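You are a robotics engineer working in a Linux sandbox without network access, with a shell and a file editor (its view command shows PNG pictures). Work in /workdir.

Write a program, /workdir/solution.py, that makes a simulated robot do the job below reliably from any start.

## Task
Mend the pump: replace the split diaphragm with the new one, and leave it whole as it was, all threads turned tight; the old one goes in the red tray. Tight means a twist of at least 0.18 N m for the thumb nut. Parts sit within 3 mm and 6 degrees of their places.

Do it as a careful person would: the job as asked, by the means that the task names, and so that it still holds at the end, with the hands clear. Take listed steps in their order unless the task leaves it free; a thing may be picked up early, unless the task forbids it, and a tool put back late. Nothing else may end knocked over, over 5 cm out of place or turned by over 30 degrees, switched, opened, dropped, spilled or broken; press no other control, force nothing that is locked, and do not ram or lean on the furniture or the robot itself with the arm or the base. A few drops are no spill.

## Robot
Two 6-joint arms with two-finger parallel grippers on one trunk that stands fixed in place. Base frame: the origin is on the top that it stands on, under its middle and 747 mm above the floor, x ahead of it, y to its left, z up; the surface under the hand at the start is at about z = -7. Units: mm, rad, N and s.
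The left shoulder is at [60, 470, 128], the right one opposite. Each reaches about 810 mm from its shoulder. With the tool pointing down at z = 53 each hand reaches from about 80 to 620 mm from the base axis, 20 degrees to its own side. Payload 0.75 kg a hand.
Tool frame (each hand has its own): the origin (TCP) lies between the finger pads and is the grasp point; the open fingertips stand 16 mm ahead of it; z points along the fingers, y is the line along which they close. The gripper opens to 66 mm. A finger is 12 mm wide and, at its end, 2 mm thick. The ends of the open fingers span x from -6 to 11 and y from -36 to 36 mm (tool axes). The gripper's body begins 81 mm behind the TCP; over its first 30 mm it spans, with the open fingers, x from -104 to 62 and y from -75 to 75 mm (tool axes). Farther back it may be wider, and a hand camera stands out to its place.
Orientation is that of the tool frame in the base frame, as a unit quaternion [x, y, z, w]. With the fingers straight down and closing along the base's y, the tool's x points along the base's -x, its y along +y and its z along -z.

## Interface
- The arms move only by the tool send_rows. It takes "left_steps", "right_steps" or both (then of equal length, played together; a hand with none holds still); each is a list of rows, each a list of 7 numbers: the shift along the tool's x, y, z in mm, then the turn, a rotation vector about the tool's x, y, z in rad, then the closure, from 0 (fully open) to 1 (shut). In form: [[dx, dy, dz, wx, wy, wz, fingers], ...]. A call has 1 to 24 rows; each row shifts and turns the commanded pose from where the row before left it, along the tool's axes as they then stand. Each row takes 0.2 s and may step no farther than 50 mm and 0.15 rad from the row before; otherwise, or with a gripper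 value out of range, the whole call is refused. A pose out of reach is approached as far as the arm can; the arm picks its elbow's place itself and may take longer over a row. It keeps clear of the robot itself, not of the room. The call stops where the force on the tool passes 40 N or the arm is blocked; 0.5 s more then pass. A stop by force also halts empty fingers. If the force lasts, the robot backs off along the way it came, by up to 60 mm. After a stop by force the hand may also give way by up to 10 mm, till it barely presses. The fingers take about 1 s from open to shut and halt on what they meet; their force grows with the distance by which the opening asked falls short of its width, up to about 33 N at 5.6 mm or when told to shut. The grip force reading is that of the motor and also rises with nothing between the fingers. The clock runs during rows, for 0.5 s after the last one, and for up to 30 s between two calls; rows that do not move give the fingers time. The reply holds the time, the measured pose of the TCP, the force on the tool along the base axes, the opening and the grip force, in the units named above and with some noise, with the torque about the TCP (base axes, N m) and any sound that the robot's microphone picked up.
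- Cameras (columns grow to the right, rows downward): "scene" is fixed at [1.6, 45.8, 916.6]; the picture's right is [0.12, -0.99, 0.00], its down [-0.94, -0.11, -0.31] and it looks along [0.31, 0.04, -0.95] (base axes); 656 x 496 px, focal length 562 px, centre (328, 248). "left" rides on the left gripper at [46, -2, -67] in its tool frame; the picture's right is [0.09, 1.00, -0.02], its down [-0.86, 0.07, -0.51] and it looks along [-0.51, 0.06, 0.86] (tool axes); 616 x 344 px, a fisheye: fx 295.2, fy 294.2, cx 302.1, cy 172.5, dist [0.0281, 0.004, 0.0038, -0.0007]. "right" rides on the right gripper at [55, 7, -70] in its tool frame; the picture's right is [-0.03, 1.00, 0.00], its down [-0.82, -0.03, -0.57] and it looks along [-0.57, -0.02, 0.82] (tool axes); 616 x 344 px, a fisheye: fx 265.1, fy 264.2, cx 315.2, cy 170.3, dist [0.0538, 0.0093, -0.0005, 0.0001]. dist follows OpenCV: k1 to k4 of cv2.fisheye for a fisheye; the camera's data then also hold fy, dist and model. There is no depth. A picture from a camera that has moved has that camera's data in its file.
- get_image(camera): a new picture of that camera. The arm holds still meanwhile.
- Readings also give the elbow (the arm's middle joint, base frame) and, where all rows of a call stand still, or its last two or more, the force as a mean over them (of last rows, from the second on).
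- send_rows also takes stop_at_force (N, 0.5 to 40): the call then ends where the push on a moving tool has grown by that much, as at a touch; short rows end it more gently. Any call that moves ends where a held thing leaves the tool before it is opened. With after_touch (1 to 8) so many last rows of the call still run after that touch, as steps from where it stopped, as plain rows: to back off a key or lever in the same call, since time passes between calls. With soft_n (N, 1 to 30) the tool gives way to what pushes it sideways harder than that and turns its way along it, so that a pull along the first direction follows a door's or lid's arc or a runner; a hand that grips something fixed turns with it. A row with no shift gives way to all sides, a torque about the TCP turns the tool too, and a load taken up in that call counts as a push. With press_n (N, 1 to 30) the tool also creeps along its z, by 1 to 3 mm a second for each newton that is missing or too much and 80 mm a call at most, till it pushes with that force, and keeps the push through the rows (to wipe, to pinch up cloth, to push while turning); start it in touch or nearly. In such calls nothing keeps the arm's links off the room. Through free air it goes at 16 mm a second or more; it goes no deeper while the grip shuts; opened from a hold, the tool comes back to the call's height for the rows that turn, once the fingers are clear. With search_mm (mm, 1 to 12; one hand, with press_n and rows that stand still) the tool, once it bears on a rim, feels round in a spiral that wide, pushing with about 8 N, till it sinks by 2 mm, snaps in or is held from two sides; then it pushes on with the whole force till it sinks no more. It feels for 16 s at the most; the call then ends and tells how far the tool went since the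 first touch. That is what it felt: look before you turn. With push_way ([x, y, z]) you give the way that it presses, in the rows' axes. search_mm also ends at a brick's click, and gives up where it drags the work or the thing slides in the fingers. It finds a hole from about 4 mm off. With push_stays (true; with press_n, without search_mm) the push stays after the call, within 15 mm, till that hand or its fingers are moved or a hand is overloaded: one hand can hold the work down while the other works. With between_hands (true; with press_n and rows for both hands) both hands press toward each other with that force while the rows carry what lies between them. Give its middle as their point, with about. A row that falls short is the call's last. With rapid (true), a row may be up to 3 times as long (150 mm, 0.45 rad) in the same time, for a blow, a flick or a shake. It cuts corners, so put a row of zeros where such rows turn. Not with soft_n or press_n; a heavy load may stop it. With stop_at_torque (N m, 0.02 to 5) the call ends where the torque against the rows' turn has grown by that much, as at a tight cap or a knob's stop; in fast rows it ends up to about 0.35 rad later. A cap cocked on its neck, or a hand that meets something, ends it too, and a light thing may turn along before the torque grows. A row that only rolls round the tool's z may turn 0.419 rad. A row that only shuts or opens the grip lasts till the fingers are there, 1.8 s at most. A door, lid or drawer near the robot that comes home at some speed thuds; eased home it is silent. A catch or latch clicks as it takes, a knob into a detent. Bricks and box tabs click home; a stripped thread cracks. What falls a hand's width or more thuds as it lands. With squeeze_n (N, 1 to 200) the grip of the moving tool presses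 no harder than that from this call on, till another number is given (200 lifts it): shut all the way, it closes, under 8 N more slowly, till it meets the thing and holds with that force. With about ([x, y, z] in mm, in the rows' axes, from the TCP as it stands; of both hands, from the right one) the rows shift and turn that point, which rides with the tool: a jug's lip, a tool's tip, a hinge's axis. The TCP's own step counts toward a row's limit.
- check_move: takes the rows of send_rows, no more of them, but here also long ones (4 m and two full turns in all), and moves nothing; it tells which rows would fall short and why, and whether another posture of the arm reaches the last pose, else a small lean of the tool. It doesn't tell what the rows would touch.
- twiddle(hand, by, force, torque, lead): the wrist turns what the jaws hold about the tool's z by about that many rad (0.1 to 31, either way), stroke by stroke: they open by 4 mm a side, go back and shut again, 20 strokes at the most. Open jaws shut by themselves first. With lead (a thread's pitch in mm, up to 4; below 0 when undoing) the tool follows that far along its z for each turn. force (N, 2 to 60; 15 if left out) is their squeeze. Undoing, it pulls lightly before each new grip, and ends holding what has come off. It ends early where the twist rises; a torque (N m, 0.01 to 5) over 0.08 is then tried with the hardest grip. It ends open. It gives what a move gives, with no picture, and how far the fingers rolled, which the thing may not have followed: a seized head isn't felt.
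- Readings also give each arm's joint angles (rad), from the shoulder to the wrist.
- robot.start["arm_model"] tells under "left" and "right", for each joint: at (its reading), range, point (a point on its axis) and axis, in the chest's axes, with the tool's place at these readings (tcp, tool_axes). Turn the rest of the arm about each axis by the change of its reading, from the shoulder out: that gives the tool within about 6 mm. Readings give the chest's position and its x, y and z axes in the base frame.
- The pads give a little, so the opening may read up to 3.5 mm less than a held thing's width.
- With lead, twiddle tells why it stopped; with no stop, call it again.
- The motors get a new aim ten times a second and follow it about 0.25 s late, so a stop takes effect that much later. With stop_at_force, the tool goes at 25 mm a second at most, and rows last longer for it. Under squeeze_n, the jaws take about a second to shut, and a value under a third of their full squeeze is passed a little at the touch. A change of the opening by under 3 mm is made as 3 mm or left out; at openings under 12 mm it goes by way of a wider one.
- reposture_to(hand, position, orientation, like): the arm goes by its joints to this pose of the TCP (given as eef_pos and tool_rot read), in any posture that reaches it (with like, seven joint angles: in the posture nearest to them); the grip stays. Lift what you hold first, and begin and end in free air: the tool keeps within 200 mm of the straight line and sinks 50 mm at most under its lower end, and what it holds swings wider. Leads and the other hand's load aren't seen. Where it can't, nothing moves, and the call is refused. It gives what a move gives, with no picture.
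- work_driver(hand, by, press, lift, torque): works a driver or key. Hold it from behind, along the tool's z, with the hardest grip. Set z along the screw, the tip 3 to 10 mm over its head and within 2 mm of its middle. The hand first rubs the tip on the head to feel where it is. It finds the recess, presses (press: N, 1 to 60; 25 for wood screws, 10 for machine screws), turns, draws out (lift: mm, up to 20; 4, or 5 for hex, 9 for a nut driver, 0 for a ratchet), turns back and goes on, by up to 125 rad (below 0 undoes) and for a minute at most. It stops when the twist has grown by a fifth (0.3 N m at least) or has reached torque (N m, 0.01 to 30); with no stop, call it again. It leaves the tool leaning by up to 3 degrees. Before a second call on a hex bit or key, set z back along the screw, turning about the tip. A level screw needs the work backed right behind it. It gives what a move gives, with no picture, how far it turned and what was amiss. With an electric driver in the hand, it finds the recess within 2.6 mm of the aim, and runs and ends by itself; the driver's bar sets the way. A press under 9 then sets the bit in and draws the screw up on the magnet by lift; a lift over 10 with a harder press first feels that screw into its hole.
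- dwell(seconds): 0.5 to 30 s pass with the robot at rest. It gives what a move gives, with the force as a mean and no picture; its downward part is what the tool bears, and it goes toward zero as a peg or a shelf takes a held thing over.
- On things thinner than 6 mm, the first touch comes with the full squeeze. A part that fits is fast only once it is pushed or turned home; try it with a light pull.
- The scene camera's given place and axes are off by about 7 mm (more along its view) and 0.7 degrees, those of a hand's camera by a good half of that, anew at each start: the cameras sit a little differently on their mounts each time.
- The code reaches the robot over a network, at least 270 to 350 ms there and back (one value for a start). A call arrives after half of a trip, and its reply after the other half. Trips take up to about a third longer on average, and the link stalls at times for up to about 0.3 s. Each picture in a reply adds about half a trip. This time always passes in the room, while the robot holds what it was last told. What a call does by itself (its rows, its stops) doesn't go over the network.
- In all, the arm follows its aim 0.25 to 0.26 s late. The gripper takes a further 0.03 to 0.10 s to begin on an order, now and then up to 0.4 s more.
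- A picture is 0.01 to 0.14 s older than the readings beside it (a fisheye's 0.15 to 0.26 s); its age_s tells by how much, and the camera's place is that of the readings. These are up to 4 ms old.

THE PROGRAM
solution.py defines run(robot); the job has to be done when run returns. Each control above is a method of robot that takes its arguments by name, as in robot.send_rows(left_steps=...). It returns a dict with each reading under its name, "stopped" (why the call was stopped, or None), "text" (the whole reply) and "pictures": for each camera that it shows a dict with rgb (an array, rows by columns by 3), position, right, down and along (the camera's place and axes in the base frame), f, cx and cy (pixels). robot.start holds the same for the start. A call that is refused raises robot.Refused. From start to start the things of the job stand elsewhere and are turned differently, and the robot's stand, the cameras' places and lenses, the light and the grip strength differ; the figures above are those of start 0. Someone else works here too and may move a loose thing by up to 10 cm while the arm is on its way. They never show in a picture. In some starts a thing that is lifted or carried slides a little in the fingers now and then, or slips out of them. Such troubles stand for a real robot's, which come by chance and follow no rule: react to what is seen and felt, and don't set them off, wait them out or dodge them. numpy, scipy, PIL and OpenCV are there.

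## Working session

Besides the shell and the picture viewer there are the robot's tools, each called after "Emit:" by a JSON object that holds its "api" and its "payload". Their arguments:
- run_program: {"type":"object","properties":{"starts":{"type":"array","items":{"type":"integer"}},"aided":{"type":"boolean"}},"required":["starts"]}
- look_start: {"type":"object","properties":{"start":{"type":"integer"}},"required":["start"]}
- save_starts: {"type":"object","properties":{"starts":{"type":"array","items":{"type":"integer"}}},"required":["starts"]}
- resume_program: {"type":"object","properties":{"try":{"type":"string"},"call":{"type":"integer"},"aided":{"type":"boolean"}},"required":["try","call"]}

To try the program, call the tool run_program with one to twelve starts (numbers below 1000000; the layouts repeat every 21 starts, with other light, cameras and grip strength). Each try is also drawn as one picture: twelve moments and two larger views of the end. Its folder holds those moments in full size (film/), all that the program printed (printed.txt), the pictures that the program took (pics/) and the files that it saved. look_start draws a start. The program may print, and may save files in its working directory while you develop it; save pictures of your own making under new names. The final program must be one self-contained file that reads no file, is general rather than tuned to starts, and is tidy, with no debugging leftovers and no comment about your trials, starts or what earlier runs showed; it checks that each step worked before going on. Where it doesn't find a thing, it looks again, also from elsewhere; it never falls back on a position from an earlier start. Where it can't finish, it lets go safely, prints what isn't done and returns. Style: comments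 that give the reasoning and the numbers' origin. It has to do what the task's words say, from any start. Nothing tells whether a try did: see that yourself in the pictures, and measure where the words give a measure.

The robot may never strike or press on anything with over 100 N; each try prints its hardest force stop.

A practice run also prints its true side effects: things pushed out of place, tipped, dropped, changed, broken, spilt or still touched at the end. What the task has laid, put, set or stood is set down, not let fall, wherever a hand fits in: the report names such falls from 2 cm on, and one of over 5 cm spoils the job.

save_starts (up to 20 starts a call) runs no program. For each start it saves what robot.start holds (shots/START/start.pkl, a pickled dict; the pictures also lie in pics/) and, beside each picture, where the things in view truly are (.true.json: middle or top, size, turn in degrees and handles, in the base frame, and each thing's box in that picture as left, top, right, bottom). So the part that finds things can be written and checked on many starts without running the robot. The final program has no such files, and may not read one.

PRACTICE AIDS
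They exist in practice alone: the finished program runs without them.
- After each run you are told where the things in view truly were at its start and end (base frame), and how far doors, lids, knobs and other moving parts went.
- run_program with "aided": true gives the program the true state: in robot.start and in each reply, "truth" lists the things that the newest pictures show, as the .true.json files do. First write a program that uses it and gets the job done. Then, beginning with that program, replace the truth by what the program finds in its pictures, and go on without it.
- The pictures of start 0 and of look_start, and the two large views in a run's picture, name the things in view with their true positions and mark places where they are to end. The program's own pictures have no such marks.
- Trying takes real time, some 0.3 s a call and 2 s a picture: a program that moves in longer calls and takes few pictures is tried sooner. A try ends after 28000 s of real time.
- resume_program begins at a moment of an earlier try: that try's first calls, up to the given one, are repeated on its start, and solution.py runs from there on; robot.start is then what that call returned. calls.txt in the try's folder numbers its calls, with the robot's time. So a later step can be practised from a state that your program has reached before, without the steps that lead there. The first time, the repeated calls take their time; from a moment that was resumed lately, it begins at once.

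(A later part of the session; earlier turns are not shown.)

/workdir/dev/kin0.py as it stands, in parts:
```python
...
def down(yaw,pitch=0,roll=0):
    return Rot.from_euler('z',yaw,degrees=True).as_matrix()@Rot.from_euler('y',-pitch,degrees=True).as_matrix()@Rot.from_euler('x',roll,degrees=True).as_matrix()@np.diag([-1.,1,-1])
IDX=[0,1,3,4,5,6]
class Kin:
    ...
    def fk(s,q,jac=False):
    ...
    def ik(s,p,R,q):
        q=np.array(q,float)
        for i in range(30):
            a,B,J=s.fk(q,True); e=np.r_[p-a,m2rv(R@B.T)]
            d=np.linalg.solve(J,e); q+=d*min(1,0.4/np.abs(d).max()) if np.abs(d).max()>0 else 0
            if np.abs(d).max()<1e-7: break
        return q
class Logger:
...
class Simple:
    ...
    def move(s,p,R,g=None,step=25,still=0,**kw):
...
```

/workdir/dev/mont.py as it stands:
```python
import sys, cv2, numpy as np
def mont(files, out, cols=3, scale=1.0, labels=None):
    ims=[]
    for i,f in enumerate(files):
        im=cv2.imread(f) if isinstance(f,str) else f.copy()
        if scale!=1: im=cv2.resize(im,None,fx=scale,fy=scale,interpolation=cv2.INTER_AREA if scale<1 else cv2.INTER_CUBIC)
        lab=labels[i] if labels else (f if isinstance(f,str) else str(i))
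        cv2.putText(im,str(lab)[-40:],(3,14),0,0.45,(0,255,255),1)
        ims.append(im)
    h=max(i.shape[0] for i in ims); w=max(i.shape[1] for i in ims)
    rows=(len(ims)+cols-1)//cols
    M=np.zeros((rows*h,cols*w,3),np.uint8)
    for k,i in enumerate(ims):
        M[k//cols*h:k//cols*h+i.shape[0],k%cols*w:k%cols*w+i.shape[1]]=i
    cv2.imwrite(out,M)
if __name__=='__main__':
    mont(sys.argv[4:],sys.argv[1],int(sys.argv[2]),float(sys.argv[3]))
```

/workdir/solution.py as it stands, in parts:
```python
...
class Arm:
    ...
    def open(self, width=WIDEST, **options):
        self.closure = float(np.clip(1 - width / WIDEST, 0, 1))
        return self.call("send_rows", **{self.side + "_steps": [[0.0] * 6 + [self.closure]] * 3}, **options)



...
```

```bash
cd /workdir; cut -c1-420 runs/006_start17/out.txt | awk '$1<=47' | grep -v "see nut b" | sed 's/  */ /g'; python3 dev/mont.py view/a.png 2 0.7 runs/006_start17/ov/00{21,32,41,43}.jpg; ls runs/006_start17/ov
```

```text
1 3.1s r send_rows {'right_steps': 12} [ 279.3 -421.4 261. ] F [7.3 2. 4.1] M [-0.02, -0.24, -0.02] w 65.9 0.0 
1 miss [-0.6 -1.3 1. ] dq [-12.1 -5.3 0.6 7.6 1. -10.2] lead [ 3.9 -10. 4.8 -5.2 3.5 3.9]
2 5.7s l send_rows {'left_steps': 8} [201.5 238.7 121.8] F [ 5.2 -7.9 1.7] M [0.17, 0.01, -0.02] w 65.9 0.0 
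2 miss [ 1.5 -1.4 1.8] dq [-3.5 -0.3 -6.2 1.9 0.2 1.3] lead [ 3.9 -15. 7.8 1.6 -4.7 -3.9]
3 7.1s l send_rows {'left_steps': 3} [200.2 239.1 121.1] F [ 4.7 -8.9 1.2] M [0.19, 0.0, -0.04] w 65.9 0.1 
4 see fingers 0.67 |u| 1.8 
5 9.7s l send_rows {'left_steps': 3} [199.9 239.5 121. ] F [ 5.4 -7.3 2. ] M [0.22, 0.04, 0.01] w 30.0 0.0 
6 see fingers 0.89 |u| 1.8 
7 13.2s l send_rows {'left_steps': 3} [199.9 239.5 121.1] F [ 0.8 -2.5 1.2] M [0.16, 0.0, -0.03] w 65.9 0.0 
8 15.7s l send_rows {'left_steps': 8} [214.9 55.4 154. ] F [-4.4 11.2 -3.6] M [-0.16, -0.05, -0.05] w 65.9 0.0 
8 miss [-1.4 3.6 -6.3] dq [ 2.1 1.4 19.1 -4. -4.5 -1. ] lead [ 0.6 13.9 -7.8 1.3 6.5 3.7]
9 see cover 0.85 |u| 1.4 at [217. 58.9 9.1] yaw -72.0 tilt 0.0 in pump [ 0. 0. 12.5] s 1.042 | err [ 0. -0.1 -1.2] tilt 0 yaw -72.0
9 see nut a 0.68 |u| 1.0 at [195. 126.3 60.4] yaw -72.0 tilt 0.0 in pump [-70.9 -0. 63.8] s 1.042 | err [ 0. -0.7 -0.8] tilt 0 yaw -72.0
10 18.1s l send_rows {'left_steps': 4} [206.6 47.6 114.4] F [ 2.1 -10.8 1. ] M [0.16, 0.11, 0.06] w 65.9 0.1 
10 miss [ 0.7 -4.4 1.5] dq [ 0.9 7.5 -16.1 -1.3 0.8 2. ] lead [ 1.8 -22.1 7.8 -2.3 -5.3 0.7]
11 see cover 0.42 |u| 1.0 at [217. 58.9 9. ] yaw -72.0 tilt 0.0 in pump [ 0. 0. 12.5] s 1.043 | err [-0. -0.1 -1.2] tilt 0 yaw -72.0
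11 see nut a 0.53 |u| 0.6 at [194.9 126.6 60.6] yaw -72.0 tilt 0.0 in pump [-71.2 -0. 64.2] s 1.047 | err [-0.1 -0.4 -0.6] tilt 0 yaw -72.0
12 21.7s l send_rows {'left_steps': 10} [245.7 57.2 114.7] F [ 0.2 -1.7 3.2] M [-0.1, -0.16, 0.06] w 65.9 0.1 
12 miss [-0.7 0.3 -2.7] dq [ 3.9 3.8 2. -6.3 -2.2 3.8] lead [-3.9 11.5 3.4 5.2 6.5 -3.9]
13 see cover 0.96 |u| 1.7 at [217. 58.9 7.8] yaw -72.1 tilt 0.0 in pump [ 0. 0. 12.5] s 1.046 | err [ 0. -0.1 -2.4] tilt 0 yaw -72.0
13 see nut a 0.00 |u| 1.7 at [195.2 126.6 59.2] yaw -72.1 tilt 0.0 in pump [-71.1 -0. 63.9] s 1.046 | err [ 0.2 -0.4 -2. ] tilt 0 yaw -72.0
14 24.8s l send_rows {'left_steps': 8} [203.3 80.3 136.2] F [ 4.2 -10.1 1.4] M [0.14, 0.12, 0.08] w 65.9 0.0 
14 miss [ 0.4 -0.6 -2.1] dq [ 0. 7. -2.4 -1. -0.2 5. ] lead [ 2.7 -22.1 7.8 -2.6 -4.3 -3.9]
15 see cover 0.99 |u| 1.4 at [217.1 58.9 8.4] yaw -72.3 tilt 0.0 in pump [ 0. 0. 12.5] s 1.044 | err [ 0.1 -0.1 -1.8] tilt 0 yaw -72.0
15 see nut a 0.00 |u| 1.4 at [195.4 126.5 59.6] yaw -72.3 tilt 0.0 in pump [-71. -0.1 63.7] s 1.044 | err [ 0.4 -0.5 -1.5] tilt 0 yaw -72.0
16 27.8s l send_rows {'left_steps': 8} [186.1 64.1 113.3] F [-0.4 11.4 -2.5] M [-0.24, 0.07, 0.01] w 65.9 0.1 
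16 miss [-0.1 3. -3.9] dq [ 1.3 1.1 12.2 -6.1 -3.1 4.5] lead [ 1.4 14.2 -7.8 2.5 6.5 -3.9]
17 see cover 0.99 |u| 0.9 at [217.1 58.9 9. ] yaw -72.3 tilt 0.0 in pump [ 0. 0. 12.5] s 1.043 | err [ 0.1 -0.1 -1.3] tilt 0 yaw -72.0
17 see nut a 0.00 |u| 0.9 at [195.5 126.5 60.1] yaw -72.3 tilt 0.0 in pump [-71. -0.1 63.6] s 1.043 | err [ 0.5 -0.5 -1.1] tilt 0 yaw -72.0
18 31.4s l send_rows {'left_steps': 11} [221.6 67.1 113.9] F [-6.2 9.5 -3.1] M [-0.14, -0.2, 0.06] w 65.9 0.0 
18 miss [-0.4 -1.1 -0. ] dq [ 4. 5.5 -9.1 -4.6 6.4 3.1] lead [-3.9 9.8 3.7 5.2 -1.9 -3.9]
19 see cover 0.92 |u| 0.9 at [217. 58.9 8.9] yaw -72.3 tilt 0.0 in pump [ 0. 0. 12.5] s 1.043 | err [ 0. -0.1 -1.4] tilt 0 yaw -72.0
19 see nut a 0.58 |u| 0.5 at [195.4 126.5 59.9] yaw -72.3 tilt 0.0 in pump [-71. -0. 63.5] s 1.043 | err [ 0.4 -0.5 -1.3] tilt 0 yaw -72.0
20 35.8s l send_rows {'left_steps': 14} [213.6 50.1 129.9] F [-0.8 4.1 -4.6] M [-0.16, 0.01, -0.02] w 65.9 0.1 
20 miss [ 1. -0.4 -2.2] dq [ -0.7 9.9 -7.5 -2.6 5.7 -11.8] lead [ 3.4 -18.3 2.1 -1. -1.2 3.9]
21 see cover 0.99 |u| 0.8 at [217. 58.9 9.1] yaw -72.3 tilt 0.0 in pump [ 0. 0. 12.5] s 1.043 | err [ 0. -0.1 -1.1] tilt 0 yaw -72.0
21 see nut a 0.00 |u| 0.8 at [195.4 126.5 60.1] yaw -72.3 tilt 0.0 in pump [-70.9 -0. 63.5] s 1.043 | err [ 0.4 -0.5 -1.1] tilt 0 yaw -72.0
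22 38.2s l send_rows {'left_steps': 4} [196.2 121.1 123.3] F [ 3.5 -10. 1.2] M [0.14, 0.03, 0.02] w 65.9 0.1 
22 miss [ 0.8 -5.4 0.2] dq [ 4. 14.5 -20. -1.4 2.8 6.1] lead [ -3.9 -22.1 7.8 4.6 -6.5 -3.9]
23 40.1s l send_rows {'left_steps': 3} [196.4 122.6 123.3] F [ 3.8 -11. 1.5] M [0.21, 0.01, 0.01] w 44.9 0.0 
24 41.1s l send_rows {'left_steps': 1} [196. 128. 100.8] F [ 0.6 -2. 3.8] M [0.14, 0.1, 0.08] w 44.9 0.1 
24 miss [0.6 1.5 0.8] dq [-3.8 -5.5 4.6 1.7 -0.7 -0.9] lead [ 3.5 20.8 0.8 -5.2 -3.8 -0.9]
25 42.2s l send_rows {'left_steps': 1} [196.3 127. 99.1] F [0.3 0.1 3.2] M [0.2, 0.15, 0.04] w 44.9 0.1 
25 miss [0.9 0.4 1. ] dq [-3.7 -4.2 2.1 1.8 -2. -5.9] lead [ 6.4 19.5 -4.9 -5.4 -2.5 7. ]
26 43.2s l send_rows {'left_steps': 1} [196.4 127. 98.5] F [-0.3 0.8 2.5] M [-0.21, -0.07, 0.02] w 44.9 0.0 
26 miss [1. 0.4 0.4] dq [-3.9 -2.3 1.8 1.7 -2.1 -5.9] lead [ 6.6 17.6 -7.2 -5.3 6.6 8.6]
27 44.4s l send_rows {'left_steps': 1} [196.4 127. 98.5] F [-0.6 0.6 1.4] M [-0.21, -0.06, 0.02] w 44.9 0.0 
27 miss [1. 0.4 0.4] dq [-3.9 -2.3 1.8 1.7 -2.1 -5.9] lead [ 6.6 17.6 -7.2 -5.3 6.6 8.6]
28 45.5s l send_rows {'left_steps': 1} [196.4 127. 98.5] F [-0.2 0.6 1.9] M [-0.2, -0.06, 0.05] w 44.9 0.0 
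28 miss [1. 0.4 0.4] dq [-3.9 -2.3 1.8 1.7 -2.1 -5.9] lead [ 6.6 17.6 -7.2 -5.3 6.6 8.6]
29 46.6s l send_rows {'left_steps': 1} [196.4 127. 98.5] F [-0.9 1. 1.6] M [-0.2, -0.05, 0.01] w 44.9 0.0 
29 miss [1. 0.4 0.4] dq [-3.9 -2.3 1.8 1.7 -2.1 -5.9] lead [ 6.6 17.6 -7.2 -5.3 6.6 8.6]
30 47.7s l send_rows {'left_steps': 1} [196.4 127. 98.5] F [-0.5 1. 0.5] M [-0.22, -0.06, 0.02] w 44.9 0.0 
30 miss [1. 0.4 0.4] dq [-3.9 -2.3 1.8 1.7 -2.1 -5.9] lead [ 6.6 17.6 -7.2 -5.3 6.6 8.6]
31 48.8s l send_rows {'left_steps': 1} [196.4 127. 98.5] F [-0.5 1.5 1.3] M [-0.19, -0.07, 0.0] w 44.9 0.1 
31 miss [1. 0.4 0.4] dq [-3.9 -2.3 1.8 1.7 -2.1 -5.9] lead [ 6.6 17.6 -7.2 -5.3 6.6 8.6]
32 see cover 0.97 |u| 1.5 at [217.1 58.9 9.6] yaw -72.4 tilt 0.0 in pump [ 0. 0. 12.5] s 1.041 | err [ 0.1 -0.1 -0.7] tilt 0 yaw -72.0
32 see nut a 0.73 |u| 0.7 at [195.6 126.5 60.5] yaw -72.4 tilt 0.0 in pump [-70.9 -0. 63.3] s 1.042 | err [ 0.6 -0.5 -0.7] tilt 0 yaw -72.0
33 51.0s l send_rows {'left_steps': 4} [196.2 127.4 81. ] F [ 0.1 -1.9 4.8] M [0.16, 0.08, 0.01] w 44.9 0.1 
33 miss [0.7 0.9 0.6] dq [-3.4 -4.6 4.3 1.8 -3.1 -7.1] lead [ 3.9 19.9 1.1 -5.2 -1.4 3.9]
34 52.1s l send_rows {'left_steps': 1} [196.1 127.8 77.9] F [0.3 3.2 2.4] M [0.2, 0.09, 0.02] w 44.9 0.2 
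34 miss [ 0.6 1.3 -0.5] dq [-3.6 -2.5 5.4 1.7 -3.5 1.9] lead [ 6.3 17.8 -8.3 -5.3 -1. 0.8]
35 53.2s l send_rows {'left_steps': 1} [195.5 128.8 77.8] F [-2.5 5.6 0.6] M [-0.18, -0.04, 0.07] w 44.9 0.1 
35 miss [-0.1 2.4 -0.7] dq [-3.1 -1.8 5. 1.9 2.9 -0.1] lead [ 5.8 17.1 -10.4 -5.5 1.6 -2.6]
36 54.4s l send_rows {'left_steps': 1} [195.1 127.9 77.3] F [-1.3 5.7 1. ] M [0.16, 0.11, 0.02] w 44.9 0.1 
36 miss [-0.5 1.4 -1.1] dq [-1.4 -0.2 4.5 2.3 -0.2 1.9] lead [ 4.1 15.5 -9.9 -5.9 -4.3 -4.2]
37 55.5s l send_rows {'left_steps': 1} [195.1 127.8 77.2] F [-2.3 5.1 1.4] M [0.16, 0.14, 0.04] w 44.9 0.1 
37 miss [-0.5 1.3 -1.2] dq [-1.3 0.2 4.4 2.3 -0.5 1.9] lead [ 4. 15.3 -9.8 -5.9 -2.4 -4.6]
38 56.5s l send_rows {'left_steps': 1} [195.1 127.8 77.2] F [-0.7 4.8 -0.1] M [-0.13, 0.03, 0.0] w 44.9 0.0 
38 miss [-0.5 1.3 -1.2] dq [-1.3 0.2 4.4 2.3 -0.5 1.9] lead [ 4.1 11. -9.8 -5.9 0.5 -4.6]
39 57.6s l send_rows {'left_steps': 1} [195. 128. 77.2] F [-0.6 3.9 -0.4] M [-0.23, -0.04, 0.01] w 44.9 0.0 
39 miss [-0.6 1.6 -1.2] dq [-1.3 0.2 4.4 2.3 0.5 1.9] lead [ 4. 7.4 -9.8 -5.9 1.3 -4.6]
40 58.6s l send_rows {'left_steps': 1} [195.1 127.7 77.2] F [ 0.5 -0.2 -0.2] M [0.16, 0.13, -0.01] w 44.9 0.1 
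40 miss [-0.5 1.2 -1.2] dq [-1.2 0.3 4.2 2.3 -0.7 1.9] lead [ 4. 4.3 -9.6 -5.9 -0. -4.6]
41 see cover 0.97 |u| 1.2 at [217.1 58.9 9.7] yaw -72.4 tilt 0.0 in pump [ 0. 0. 12.5] s 1.041 | err [ 0.1 -0.1 -0.6] tilt 0 yaw -72.0
41 see nut a 0.78 |u| 0.8 at [195.6 126.5 60.6] yaw -72.4 tilt 0.0 in pump [-70.9 -0. 63.3] s 1.041 | err [ 0.6 -0.5 -0.6] tilt 0 yaw -72.0
42 61.1s l send_rows {'left_steps': 3} [195.4 127.4 77.7] F [0.8 0.7 0.7] M [0.18, 0.16, 0.09] w 25.0 32.4 
43 see cover 0.97 |u| 0.9 at [217.1 58.9 9.8] yaw -72.5 tilt 0.0 in pump [ 0. 0. 12.5] s 1.041 | err [ 0.1 -0.1 -0.5] tilt 0 yaw -72.0
43 see nut a 0.89 |u| 0.2 at [195.7 126.5 60.6] yaw -72.5 tilt 0.0 in pump [-70.9 -0. 63.2] s 1.041 | err [ 0.7 -0.5 -0.6] tilt 0 yaw -72.0
43 [('air pump', [215.0, 65.0, 35.0], [179.0, 60.0, 74.0], -72.0, 0, [-2.0, 72.0]), ('pump cover', [217.0, 59.0, 36.0], [166.0, 60.0, 51.0], -72.0, 0, [10.0, 61.0]), ('thumb nut', [195.0, 127.0, 68.0], [26.0, 26.0, 14.0], -72.0, 0, [61.0, 74.0]), ('thumb nut', [239.0, -8.0, 69.0], [26.0, 26.0, 14.0], -131.0, 0, [62.0, 75.0])]
44 134.3s l twiddle {'hand': 'left', 'by': -15, 'lead': -1.0, 'force': 20} [197.8 128.6 77.1] F [ 3.2 -0.4 2.8] M [0.11, 0.19, 0.17] w 45.2 18.7 the grip shut on nothing ['fingers rolled: -4.904', 'strokes: 3', 'stopped: the grip shut on nothing']
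45 see cover 0.81 |u| 4.2 at [211. 59.6 10.3] yaw -69.9 tilt 0.0 in pump [ 0. 0. 12.5] s 1.040 | err [-0. -0.4 -1. ] tilt 3 yaw -70.0
45 see nut a 0.55 |u| 2.4 at [187.8 125.8 62. ] yaw -70.0 tilt 0.0 in pump [-70.1 0.9 64.2] s 1.040 | err [-0.2 -0.2 -0.2] tilt 2 yaw -150.0
45 [('air pump', [210.0, 66.0, 36.0], [179.0, 60.0, 74.0], -70.0, 2, [-3.0, 74.0]), ('pump cover', [211.0, 60.0, 37.0], [166.0, 60.0, 51.0], -70.0, 3, [10.0, 64.0]), ('thumb nut', [188.0, 126.0, 69.0], [26.0, 26.0, 14.0], -150.0, 2, [62.0, 76.0]), ('thumb nut', [235.0, -7.0, 69.0], [26.0, 26.0, 14.0], -129.0, 2, [62.0, 77.0])]
46 137.3s l twiddle {'hand': 'left', 'by': -15, 'lead': -1.0, 'force': 20} [198. 128.5 77.4] F [1.9 0.1 3. ] M [0.07, 0.01, 0.08] w 44.9 19.8 the jaws are shut, and hold nothing ['fingers rolled: 0.0', 'strokes: 0', 'stopped: the jaws are shut, and hold nothing']
47 see cover 0.86 |u| 1.7 at [210.9 59.7 10.6] yaw -69.9 tilt 0.0 in pump [ 0. 0. 12.5] s 1.039 | err [-0.1 -0.3 -0.7] tilt 3 yaw -70.0
47 see nut a 0.60 |u| 0.9 at [188. 125.4 62.5] yaw -69.9 tilt 0.0 in pump [-69.6 1.1 64.3] s 1.039 | err [-0. -0.6 0.2] tilt 2 yaw -151.0
47 [('air pump', [210.0, 66.0, 35.0], [179.0, 60.0, 74.0], -70.0, 2, [-2.0, 73.0]), ('pump cover', [211.0, 60.0, 37.0], [166.0, 60.0, 51.0], -70.0, 3, [10.0, 64.0]), ('thumb nut', [188.0, 126.0, 69.0], [26.0, 26.0, 14.0], -151.0, 2, [62.0, 76.0]), ('thumb nut', [236.0, -7.0, 69.0], [26.0, 26.0, 14.0], -129.0, 2, [62.0, 76.0])]
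0004.jpg
0006.jpg
0009.jpg
0011.jpg
0013.jpg
0015.jpg
0017.jpg
0019.jpg
0021.jpg
0032.jpg
0041.jpg
0043.jpg
0045.jpg
0047.jpg
0049.jpg
0051.jpg
0054.jpg
0062.jpg
0065.jpg
0076.jpg
0085.jpg
0087.jpg
0089.jpg
0091.jpg
0093.jpg
0101.jpg
0104.jpg
```

```bash
cd /workdir; python3 dev/mont.py view/a.png 2 0.7 runs/006_start17/ov/00{04,11,43,45,87,89}.jpg; grep -E "twiddle|^8[79] \[" runs/006_start17/out.txt | tail -5 | cut -c1-420
```

```text
46 137.3s l twiddle {'hand': 'left', 'by': -15, 'lead': -1.0, 'force': 20} [198.  128.5  77.4] F [1.9 0.1 3. ] M [0.07, 0.01, 0.08] w 44.9 19.8 the jaws are shut, and hold nothing ['fingers rolled: 0.0', 'strokes: 0', 'stopped: the jaws are shut, and hold nothing']
48 140.2s l twiddle {'hand': 'left', 'by': -15, 'lead': -1.0, 'force': 20} [198.  128.6  77.6] F [2.5 0.3 2.8] M [0.09, -0.03, 0.07] w 44.9 20.2 the jaws are shut, and hold nothing ['fingers rolled: 0.0', 'strokes: 0', 'stopped: the jaws are shut, and hold nothing']
87 [('air pump', [205.0, 65.0, 35.0], [179.0, 60.0, 74.0], -77.0, 0, [-2.0, 72.0]), ('pump cover', [208.0, 59.0, 36.0], [166.0, 60.0, 51.0], -78.0, 0, [10.0, 61.0]), ('thumb nut', [191.0, 128.0, 68.0], [26.0, 26.0, 14.0], -169.0, 0, [62.0, 75.0]), ('thumb nut', [222.0, -10.0, 68.0], [26.0, 26.0, 14.0], -146.0, 0, [62.0, 75.0])]
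88 192.8s l twiddle {'hand': 'left', 'by': -15, 'lead': -1.0, 'force': 20} [230.8  -9.6  92.3] F [-4.1  6.3  4.8] M [-0.3, 0.03, 0.01] w 0.0 24.5 the jaws are shut, and hold nothing ['fingers rolled: 0.0', 'strokes: 0', 'stopped: the jaws are shut, and hold nothing']
89 [('air pump', [205.0, 65.0, 35.0], [179.0, 60.0, 74.0], -77.0, 0, [-2.0, 72.0]), ('pump cover', [208.0, 59.0, 36.0], [166.0, 60.0, 51.0], -78.0, 0, [10.0, 61.0]), ('thumb nut', [191.0, 128.0, 68.0], [26.0, 26.0, 14.0], -169.0, 0, [62.0, 75.0]), ('thumb nut', [222.0, -10.0, 69.0], [26.0, 26.0, 14.0], -142.0, 0, [62.0, 75.0])]
```

View /workdir/view/a.png

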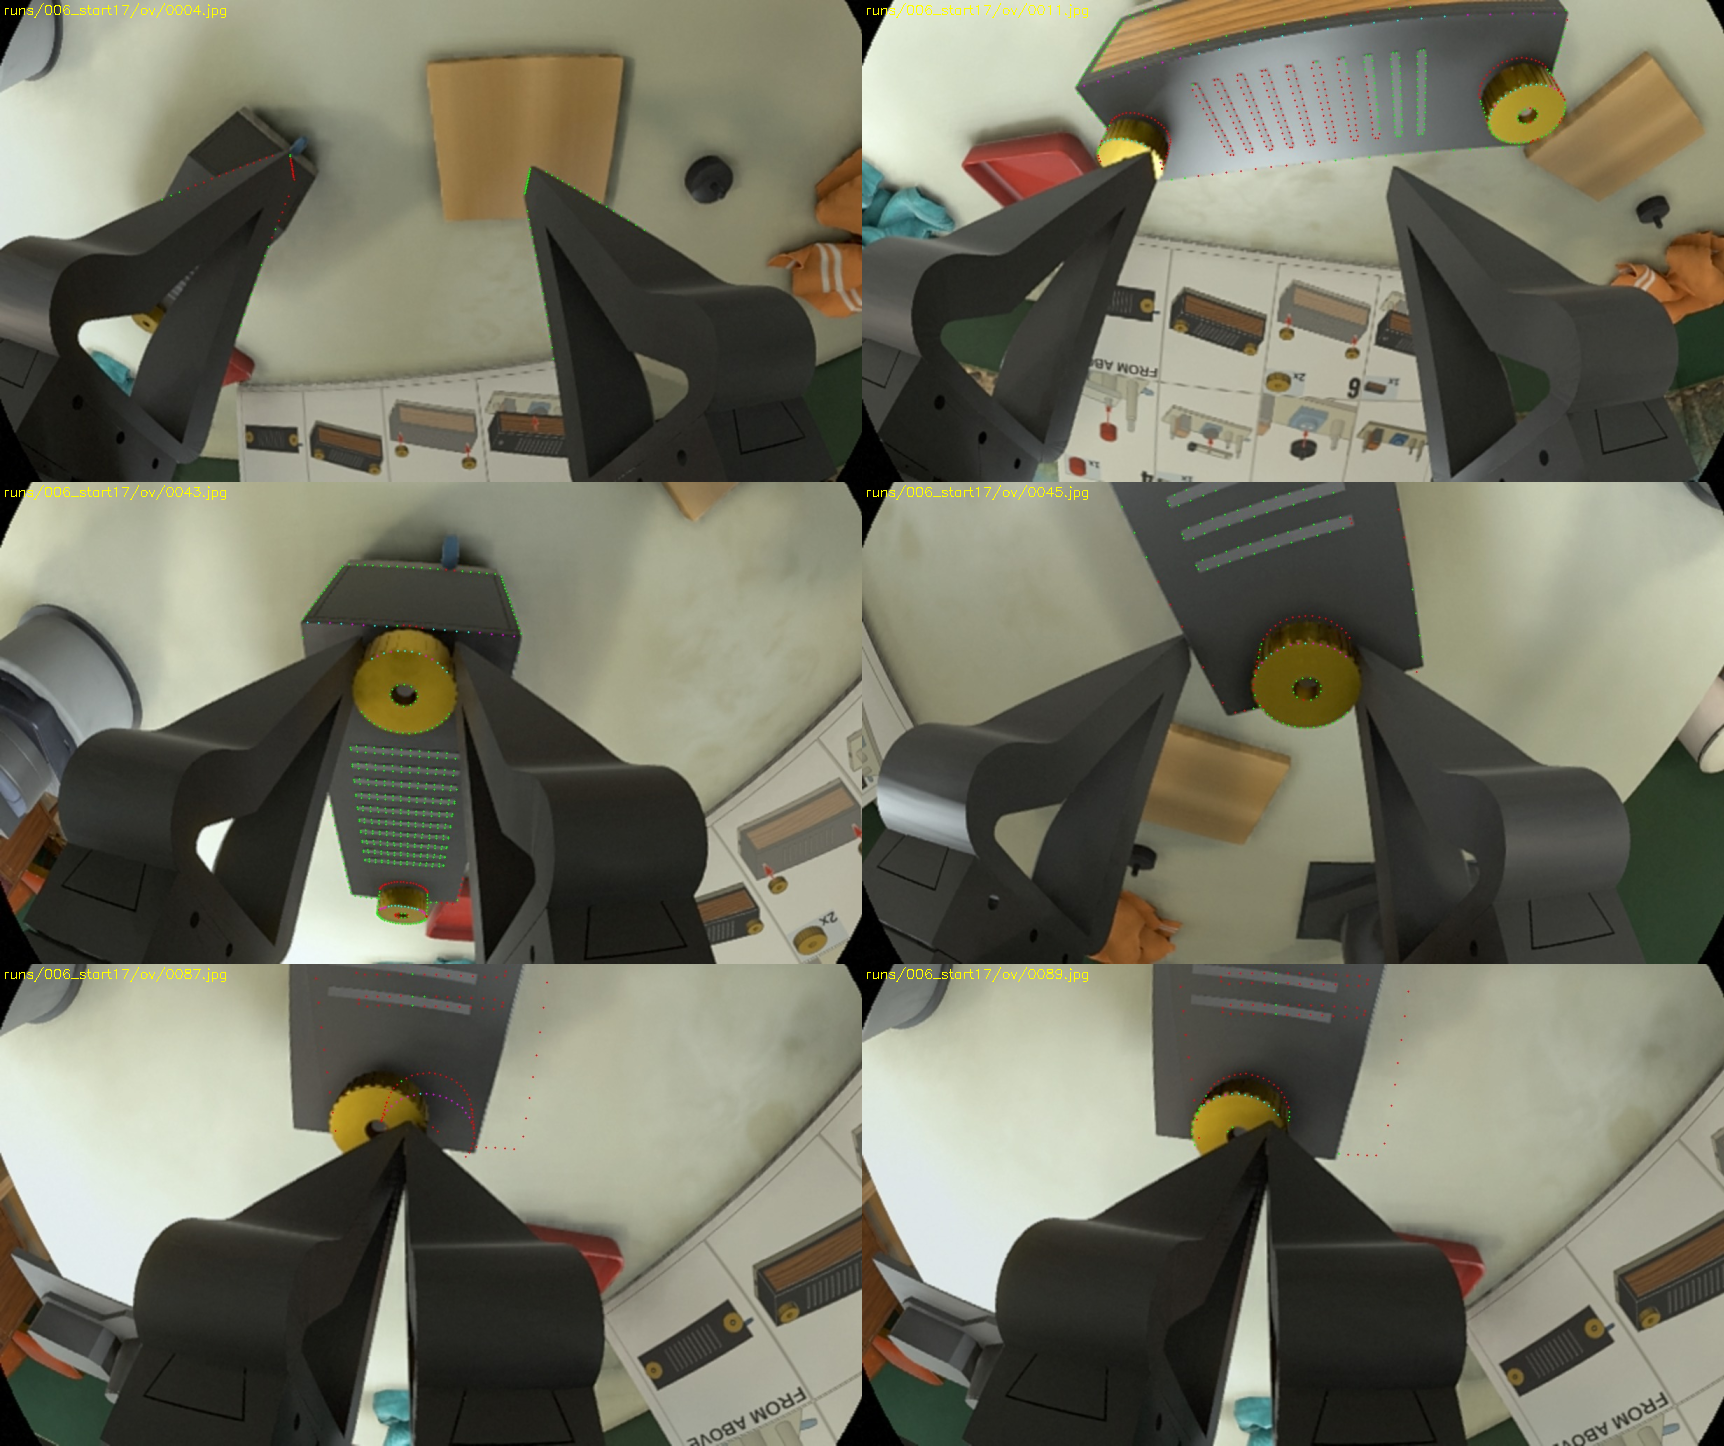

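```bash
cd /workdir; cp dev/kin0.py solution.py; cat >> solution.py <<'E'
def run(robot):
    sys.stdout=open('out.txt','w',buffering=1)
    robot=Logger(robot); rng=np.random.default_rng(0)
    z0=[t for t in robot.start['truth'] if t['name']=='air pump'][0]['foot_top_z'][0]
    L=Simple(robot,'left');Rr=Simple(robot,'right')
    for A,B,sg in ((L,Rr,1),(Rr,L,-1)):
        B.move([280,-sg*420,260],down(0))
        for rad in (170,300,430,530):
            A.move([60+rad*0.4,sg*(470-rad*0.917),150],down(-sg*60),still=2)
            q=A.kin.ik(*A.cmd,np.array(A.r[A.h+'_joint angles'])[IDX])
            for i in range(4):
                s=rng.choice([-1,1],6)
                for k in (1,-1): A.move(*A.kin.fk(q+k*s*[.012,.04,.025,.015,.018,.015]),still=2,step=15)
        A.move([130,sg*110,130],down(-sg*10),g=1)
        for z in (40,20,15,10,5,0,-5,-10,-15,-20,-10,0,10,20,30,130): A.move([130,sg*110,z0+z],down(-sg*10),still=3,step=5 if z<40 else 25)
E
```

```text
(no output)
```

Emit:
{"api": "run_program", "payload": {"starts": [5,7], "aided": true}}

```text
start 5: the program ran to its end; ended at 196 s after 108 calls; force stops 2, the hardest at 53 N; side effects: none; picture: runs/007_start5/film.png
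truly, at the start (base frame, mm): air pump middle [341.0, 102.0, 32.0], turned -87.0 degrees; pump cover middle [341.0, 96.0, 32.0], turned -87.0 degrees; new diaphragm middle [243.0, 258.0, 18.0], turned -120.0 degrees; thumb nut middle [338.0, 159.0, 62.0], turned 1.0 degrees; thumb nut middle [345.0, 33.0, 61.0], turned -87.0 degrees; scrap top [310.0, -89.0, 2.0], turned -39.0 degrees; red tray middle [310.0, -89.0, 9.0], turned -39.0 degrees; air pump leaflet middle [547.0, 4.0, 131.0], turned -69.0 degrees; spares board middle [225.0, 289.0, 3.0], turned -95.0 degrees; teal t-shirt middle [487.0, -431.0, 33.0], its own corners (two of the hem, then the upper outer ends) [[523.0, -485.0, 0.0], [467.0, -445.0, 0.0], [477.0, -325.0, 0.0], [521.0, -400.0, -1.0]], the middle of its top edge [505.0, -412.0, 75.0], 17% lying open; orange towel middle [306.0, 533.0, 19.0], its own corners [[213.0, 524.0, -1.0], [271.0, 443.0, -1.0], [344.0, 418.0, 1.0], [382.0, 623.0, -1.0]], 23% lying open
truly, at the end (base frame, mm): air pump middle [341.0, 102.0, 32.0], turned -87.0 degrees; pump cover middle [341.0, 96.0, 32.0], turned -87.0 degrees; new diaphragm middle [243.0, 258.0, 18.0], turned -120.0 degrees; thumb nut middle [338.0, 159.0, 62.0], turned 1.0 degrees; thumb nut middle [345.0, 33.0, 61.0], turned -87.0 degrees; scrap top [310.0, -89.0, 2.0], turned -39.0 degrees; red tray middle [310.0, -89.0, 9.0], turned -39.0 degrees; orange towel middle [306.0, 533.0, 19.0], its own corners [[213.0, 524.0, -1.0], [271.0, 443.0, -1.0], [344.0, 418.0, 1.0], [382.0, 623.0, -1.0]], 23% lying open; spares board middle [225.0, 289.0, 3.0], turned -95.0 degrees; air pump leaflet middle [547.0, 4.0, 131.0], turned -69.0 degrees

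start 7: the program ran to its end; ended at 204 s after 108 calls; force stops 2, the hardest at 52 N; side effects: none; picture: runs/007_start7/film.png
truly, at the start (base frame, mm): air pump middle [265.0, 68.0, 27.0], turned -103.0 degrees; pump cover middle [263.0, 62.0, 27.0], turned -103.0 degrees; new diaphragm middle [302.0, 238.0, 4.0], turned -36.0 degrees; thumb nut middle [278.0, 125.0, 57.0], turned -103.0 degrees; thumb nut middle [249.0, 0.0, 58.0], turned -40.0 degrees; scrap top [281.0, -104.0, -3.0], turned -86.0 degrees; air pump leaflet middle [467.0, -25.0, 126.0], turned -96.0 degrees; red tray middle [281.0, -104.0, 3.0], turned -86.0 degrees; spares board middle [204.0, 292.0, -3.0], turned -75.0 degrees; orange towel middle [306.0, 538.0, 14.0], its own corners [[213.0, 548.0, -6.0], [254.0, 458.0, -6.0], [321.0, 418.0, -4.0], [399.0, 612.0, -6.0]], 23% lying open; teal t-shirt middle [288.0, -443.0, 28.0], its own corners (two of the hem, then the upper outer ends) [[312.0, -503.0, -6.0], [266.0, -452.0, -6.0], [300.0, -337.0, -6.0], [328.0, -419.0, -6.0]], the middle of its top edge [310.0, -427.0, 70.0], 17% lying open
truly, at the end (base frame, mm): air pump middle [265.0, 68.0, 27.0], turned -103.0 degrees; pump cover middle [263.0, 62.0, 27.0], turned -103.0 degrees; new diaphragm middle [302.0, 238.0, 4.0], turned -36.0 degrees; thumb nut middle [278.0, 125.0, 57.0], turned -103.0 degrees; thumb nut middle [249.0, 0.0, 58.0], turned -40.0 degrees; scrap top [281.0, -104.0, -3.0], turned -86.0 degrees; red tray middle [281.0, -104.0, 3.0], turned -86.0 degrees; orange towel middle [306.0, 538.0, 14.0], its own corners [[213.0, 548.0, -6.0], [254.0, 458.0, -6.0], [321.0, 418.0, -4.0], [399.0, 612.0, -6.0]], 23% lying open; spares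 board middle [204.0, 292.0, -3.0], turned -75.0 degrees; air pump leaflet middle [467.0, -25.0, 126.0], turned -96.0 degrees; teal t-shirt middle [288.0, -443.0, 28.0], its own corners (two of the hem, then the upper outer ends) [[312.0, -503.0, -6.0], [266.0, -452.0, -6.0], [300.0, -337.0, -6.0], [328.0, -419.0, -6.0]], the middle of its top edge [310.0, -427.0, 70.0], 17% lying open
```

```bash
cd /workdir && ls && ls src dev runs && wc -l src/* dev/*.py && cat src/00_head.py src/10_geom.py
```

```text
dev
pics
runs
shots
solution.py
src
start0
view
dev:
an1.py
an2.py
an3.py
an4.py
an5.py
an6.py
an7.py
an8.py
build.py
cam0.py
e1.py
e2.py
hooks.py
kin.pkl
kin0.py
lib.py
mont.py
plot.py

runs:
002_start0
003_start0
004_start0
004_start17
004_start21
005_start17
006_start17
007_start5
007_start7

src:
00_head.py
10_geom.py
20_shape.py
30_parts.py
40_world.py
50_arm.py
    4 src/00_head.py
  104 src/10_geom.py
  213 src/20_shape.py
   20 src/30_parts.py
  178 src/40_world.py
  193 src/50_arm.py
   27 dev/an1.py
   16 dev/an2.py
   16 dev/an3.py
   50 dev/an4.py
   19 dev/an5.py
   19 dev/an6.py
   12 dev/an7.py
   30 dev/an8.py
    8 dev/build.py
   22 dev/cam0.py
    7 dev/e1.py
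   33 dev/e2.py
   60 dev/hooks.py
   76 dev/kin0.py
   93 dev/lib.py
   17 dev/mont.py
   23 dev/plot.py
 1240 total
import cv2
import numpy as np
from scipy.spatial.transform import Rotation

# ---------------------------------------------------------------- poses and cameras

def rot(v):
    return cv2.Rodrigues(np.asarray(v, float))[0]


def rotvec(R):
    return Rotation.from_matrix(R).as_rotvec()


def frame(R, p):
    T = np.eye(4)
    T[:3, :3], T[:3, 3] = R, p
    return T


def at(x=0.0, y=0.0, z=0.0, yaw=0.0):
    return frame(rot([0, 0, yaw]), [x, y, z])


def inv(T):
    return frame(T[:3, :3].T, -T[:3, :3].T @ T[:3, 3])


def carry(T, points):
    return np.asarray(points, float) @ T[:3, :3].T + T[:3, 3]


def from_six(v):
    return frame(rot(v[3:6]), v[:3])


def to_six(T):
    return np.r_[T[:3, 3], rotvec(T[:3, :3])]


def heading(T):
    return np.arctan2(T[1, 0], T[0, 0])


def wrap(angle, period=2 * np.pi):
    return (angle + period / 2) % period - period / 2


def unit(v):
    return v / (np.linalg.norm(v, axis=-1, keepdims=True) + 1e-12)


def sample(image, uv):
    """Bilinear lookup at an (n, m, 2) array of pixel places."""
    return cv2.remap(image, np.asarray(uv, np.float32), None, cv2.INTER_LINEAR,
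                     borderMode=cv2.BORDER_REPLICATE)


class Picture:
    """One picture with its lens and the camera pose that the robot reports."""

    def __init__(self, data):
        self.rgb = np.asarray(data["rgb"], np.float32)
        axes = np.array([data["right"], data["down"], data["along"]], float).T
        self.read = frame(Rotation.from_matrix(axes).as_matrix(), data["position"])
        self.focal = np.array([data["f"], data.get("fy", data["f"])])
        self.centre = np.array([data["cx"], data["cy"]]) - 0.5   # pixel middles are at .5
        self.dist = np.array(data["dist"]) if data.get("model") == "fisheye" else None
        self.size = np.array(self.rgb.shape[1::-1])
        self._slopes = {}

    def _stretch(self, angle):
        a, k = angle * angle, self.dist
        return 1 + a * (k[0] + a * (k[1] + a * (k[2] + a * k[3])))

    def project(self, X):
        if self.dist is None:
            return X[..., :2] / np.maximum(X[..., 2:], 1.0) * self.focal + self.centre
        r = np.hypot(X[..., 0], X[..., 1]) + 1e-9
        angle = np.minimum(np.arctan2(r, X[..., 2]), 1.6)
        return X[..., :2] * (angle * self._stretch(angle) / r)[..., None] * self.focal + self.centre

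    def rays(self, uv):
        m = (np.asarray(uv, float) - self.centre) / self.focal
        r = np.linalg.norm(m, axis=-1, keepdims=True) + 1e-9
        angle = np.arctan(r)
        if self.dist is not None:
            for _ in range(10):
                angle = r / self._stretch(angle)
        return np.concatenate([m / r * np.sin(angle), np.cos(angle)], -1)

    def inside(self, uv, margin=4):
        ok = np.all((uv > margin) & (uv < self.size - 1 - margin), axis=-1)
        if self.dist is not None:                                # a fisheye's corners are black
            ok &= np.linalg.norm(uv - self.centre, axis=-1) < 300
        return ok

    def slopes(self, blur):
        """Colour gradients along the columns and rows, and the local mean colour."""
        if blur not in self._slopes:
            soft = cv2.GaussianBlur(self.rgb, (0, 0), blur)
            gain = 2.5 * np.hypot(blur, 1.0) / 8    # makes a step's peak slope equal its height
            self._slopes[blur] = (cv2.Sobel(soft, -1, 1, 0, scale=gain),
                                  cv2.Sobel(soft, -1, 0, 1, scale=gain),
                                  cv2.GaussianBlur(soft, (0, 0), blur + 1.0) + DARK)
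        return self._slopes[blur]
```

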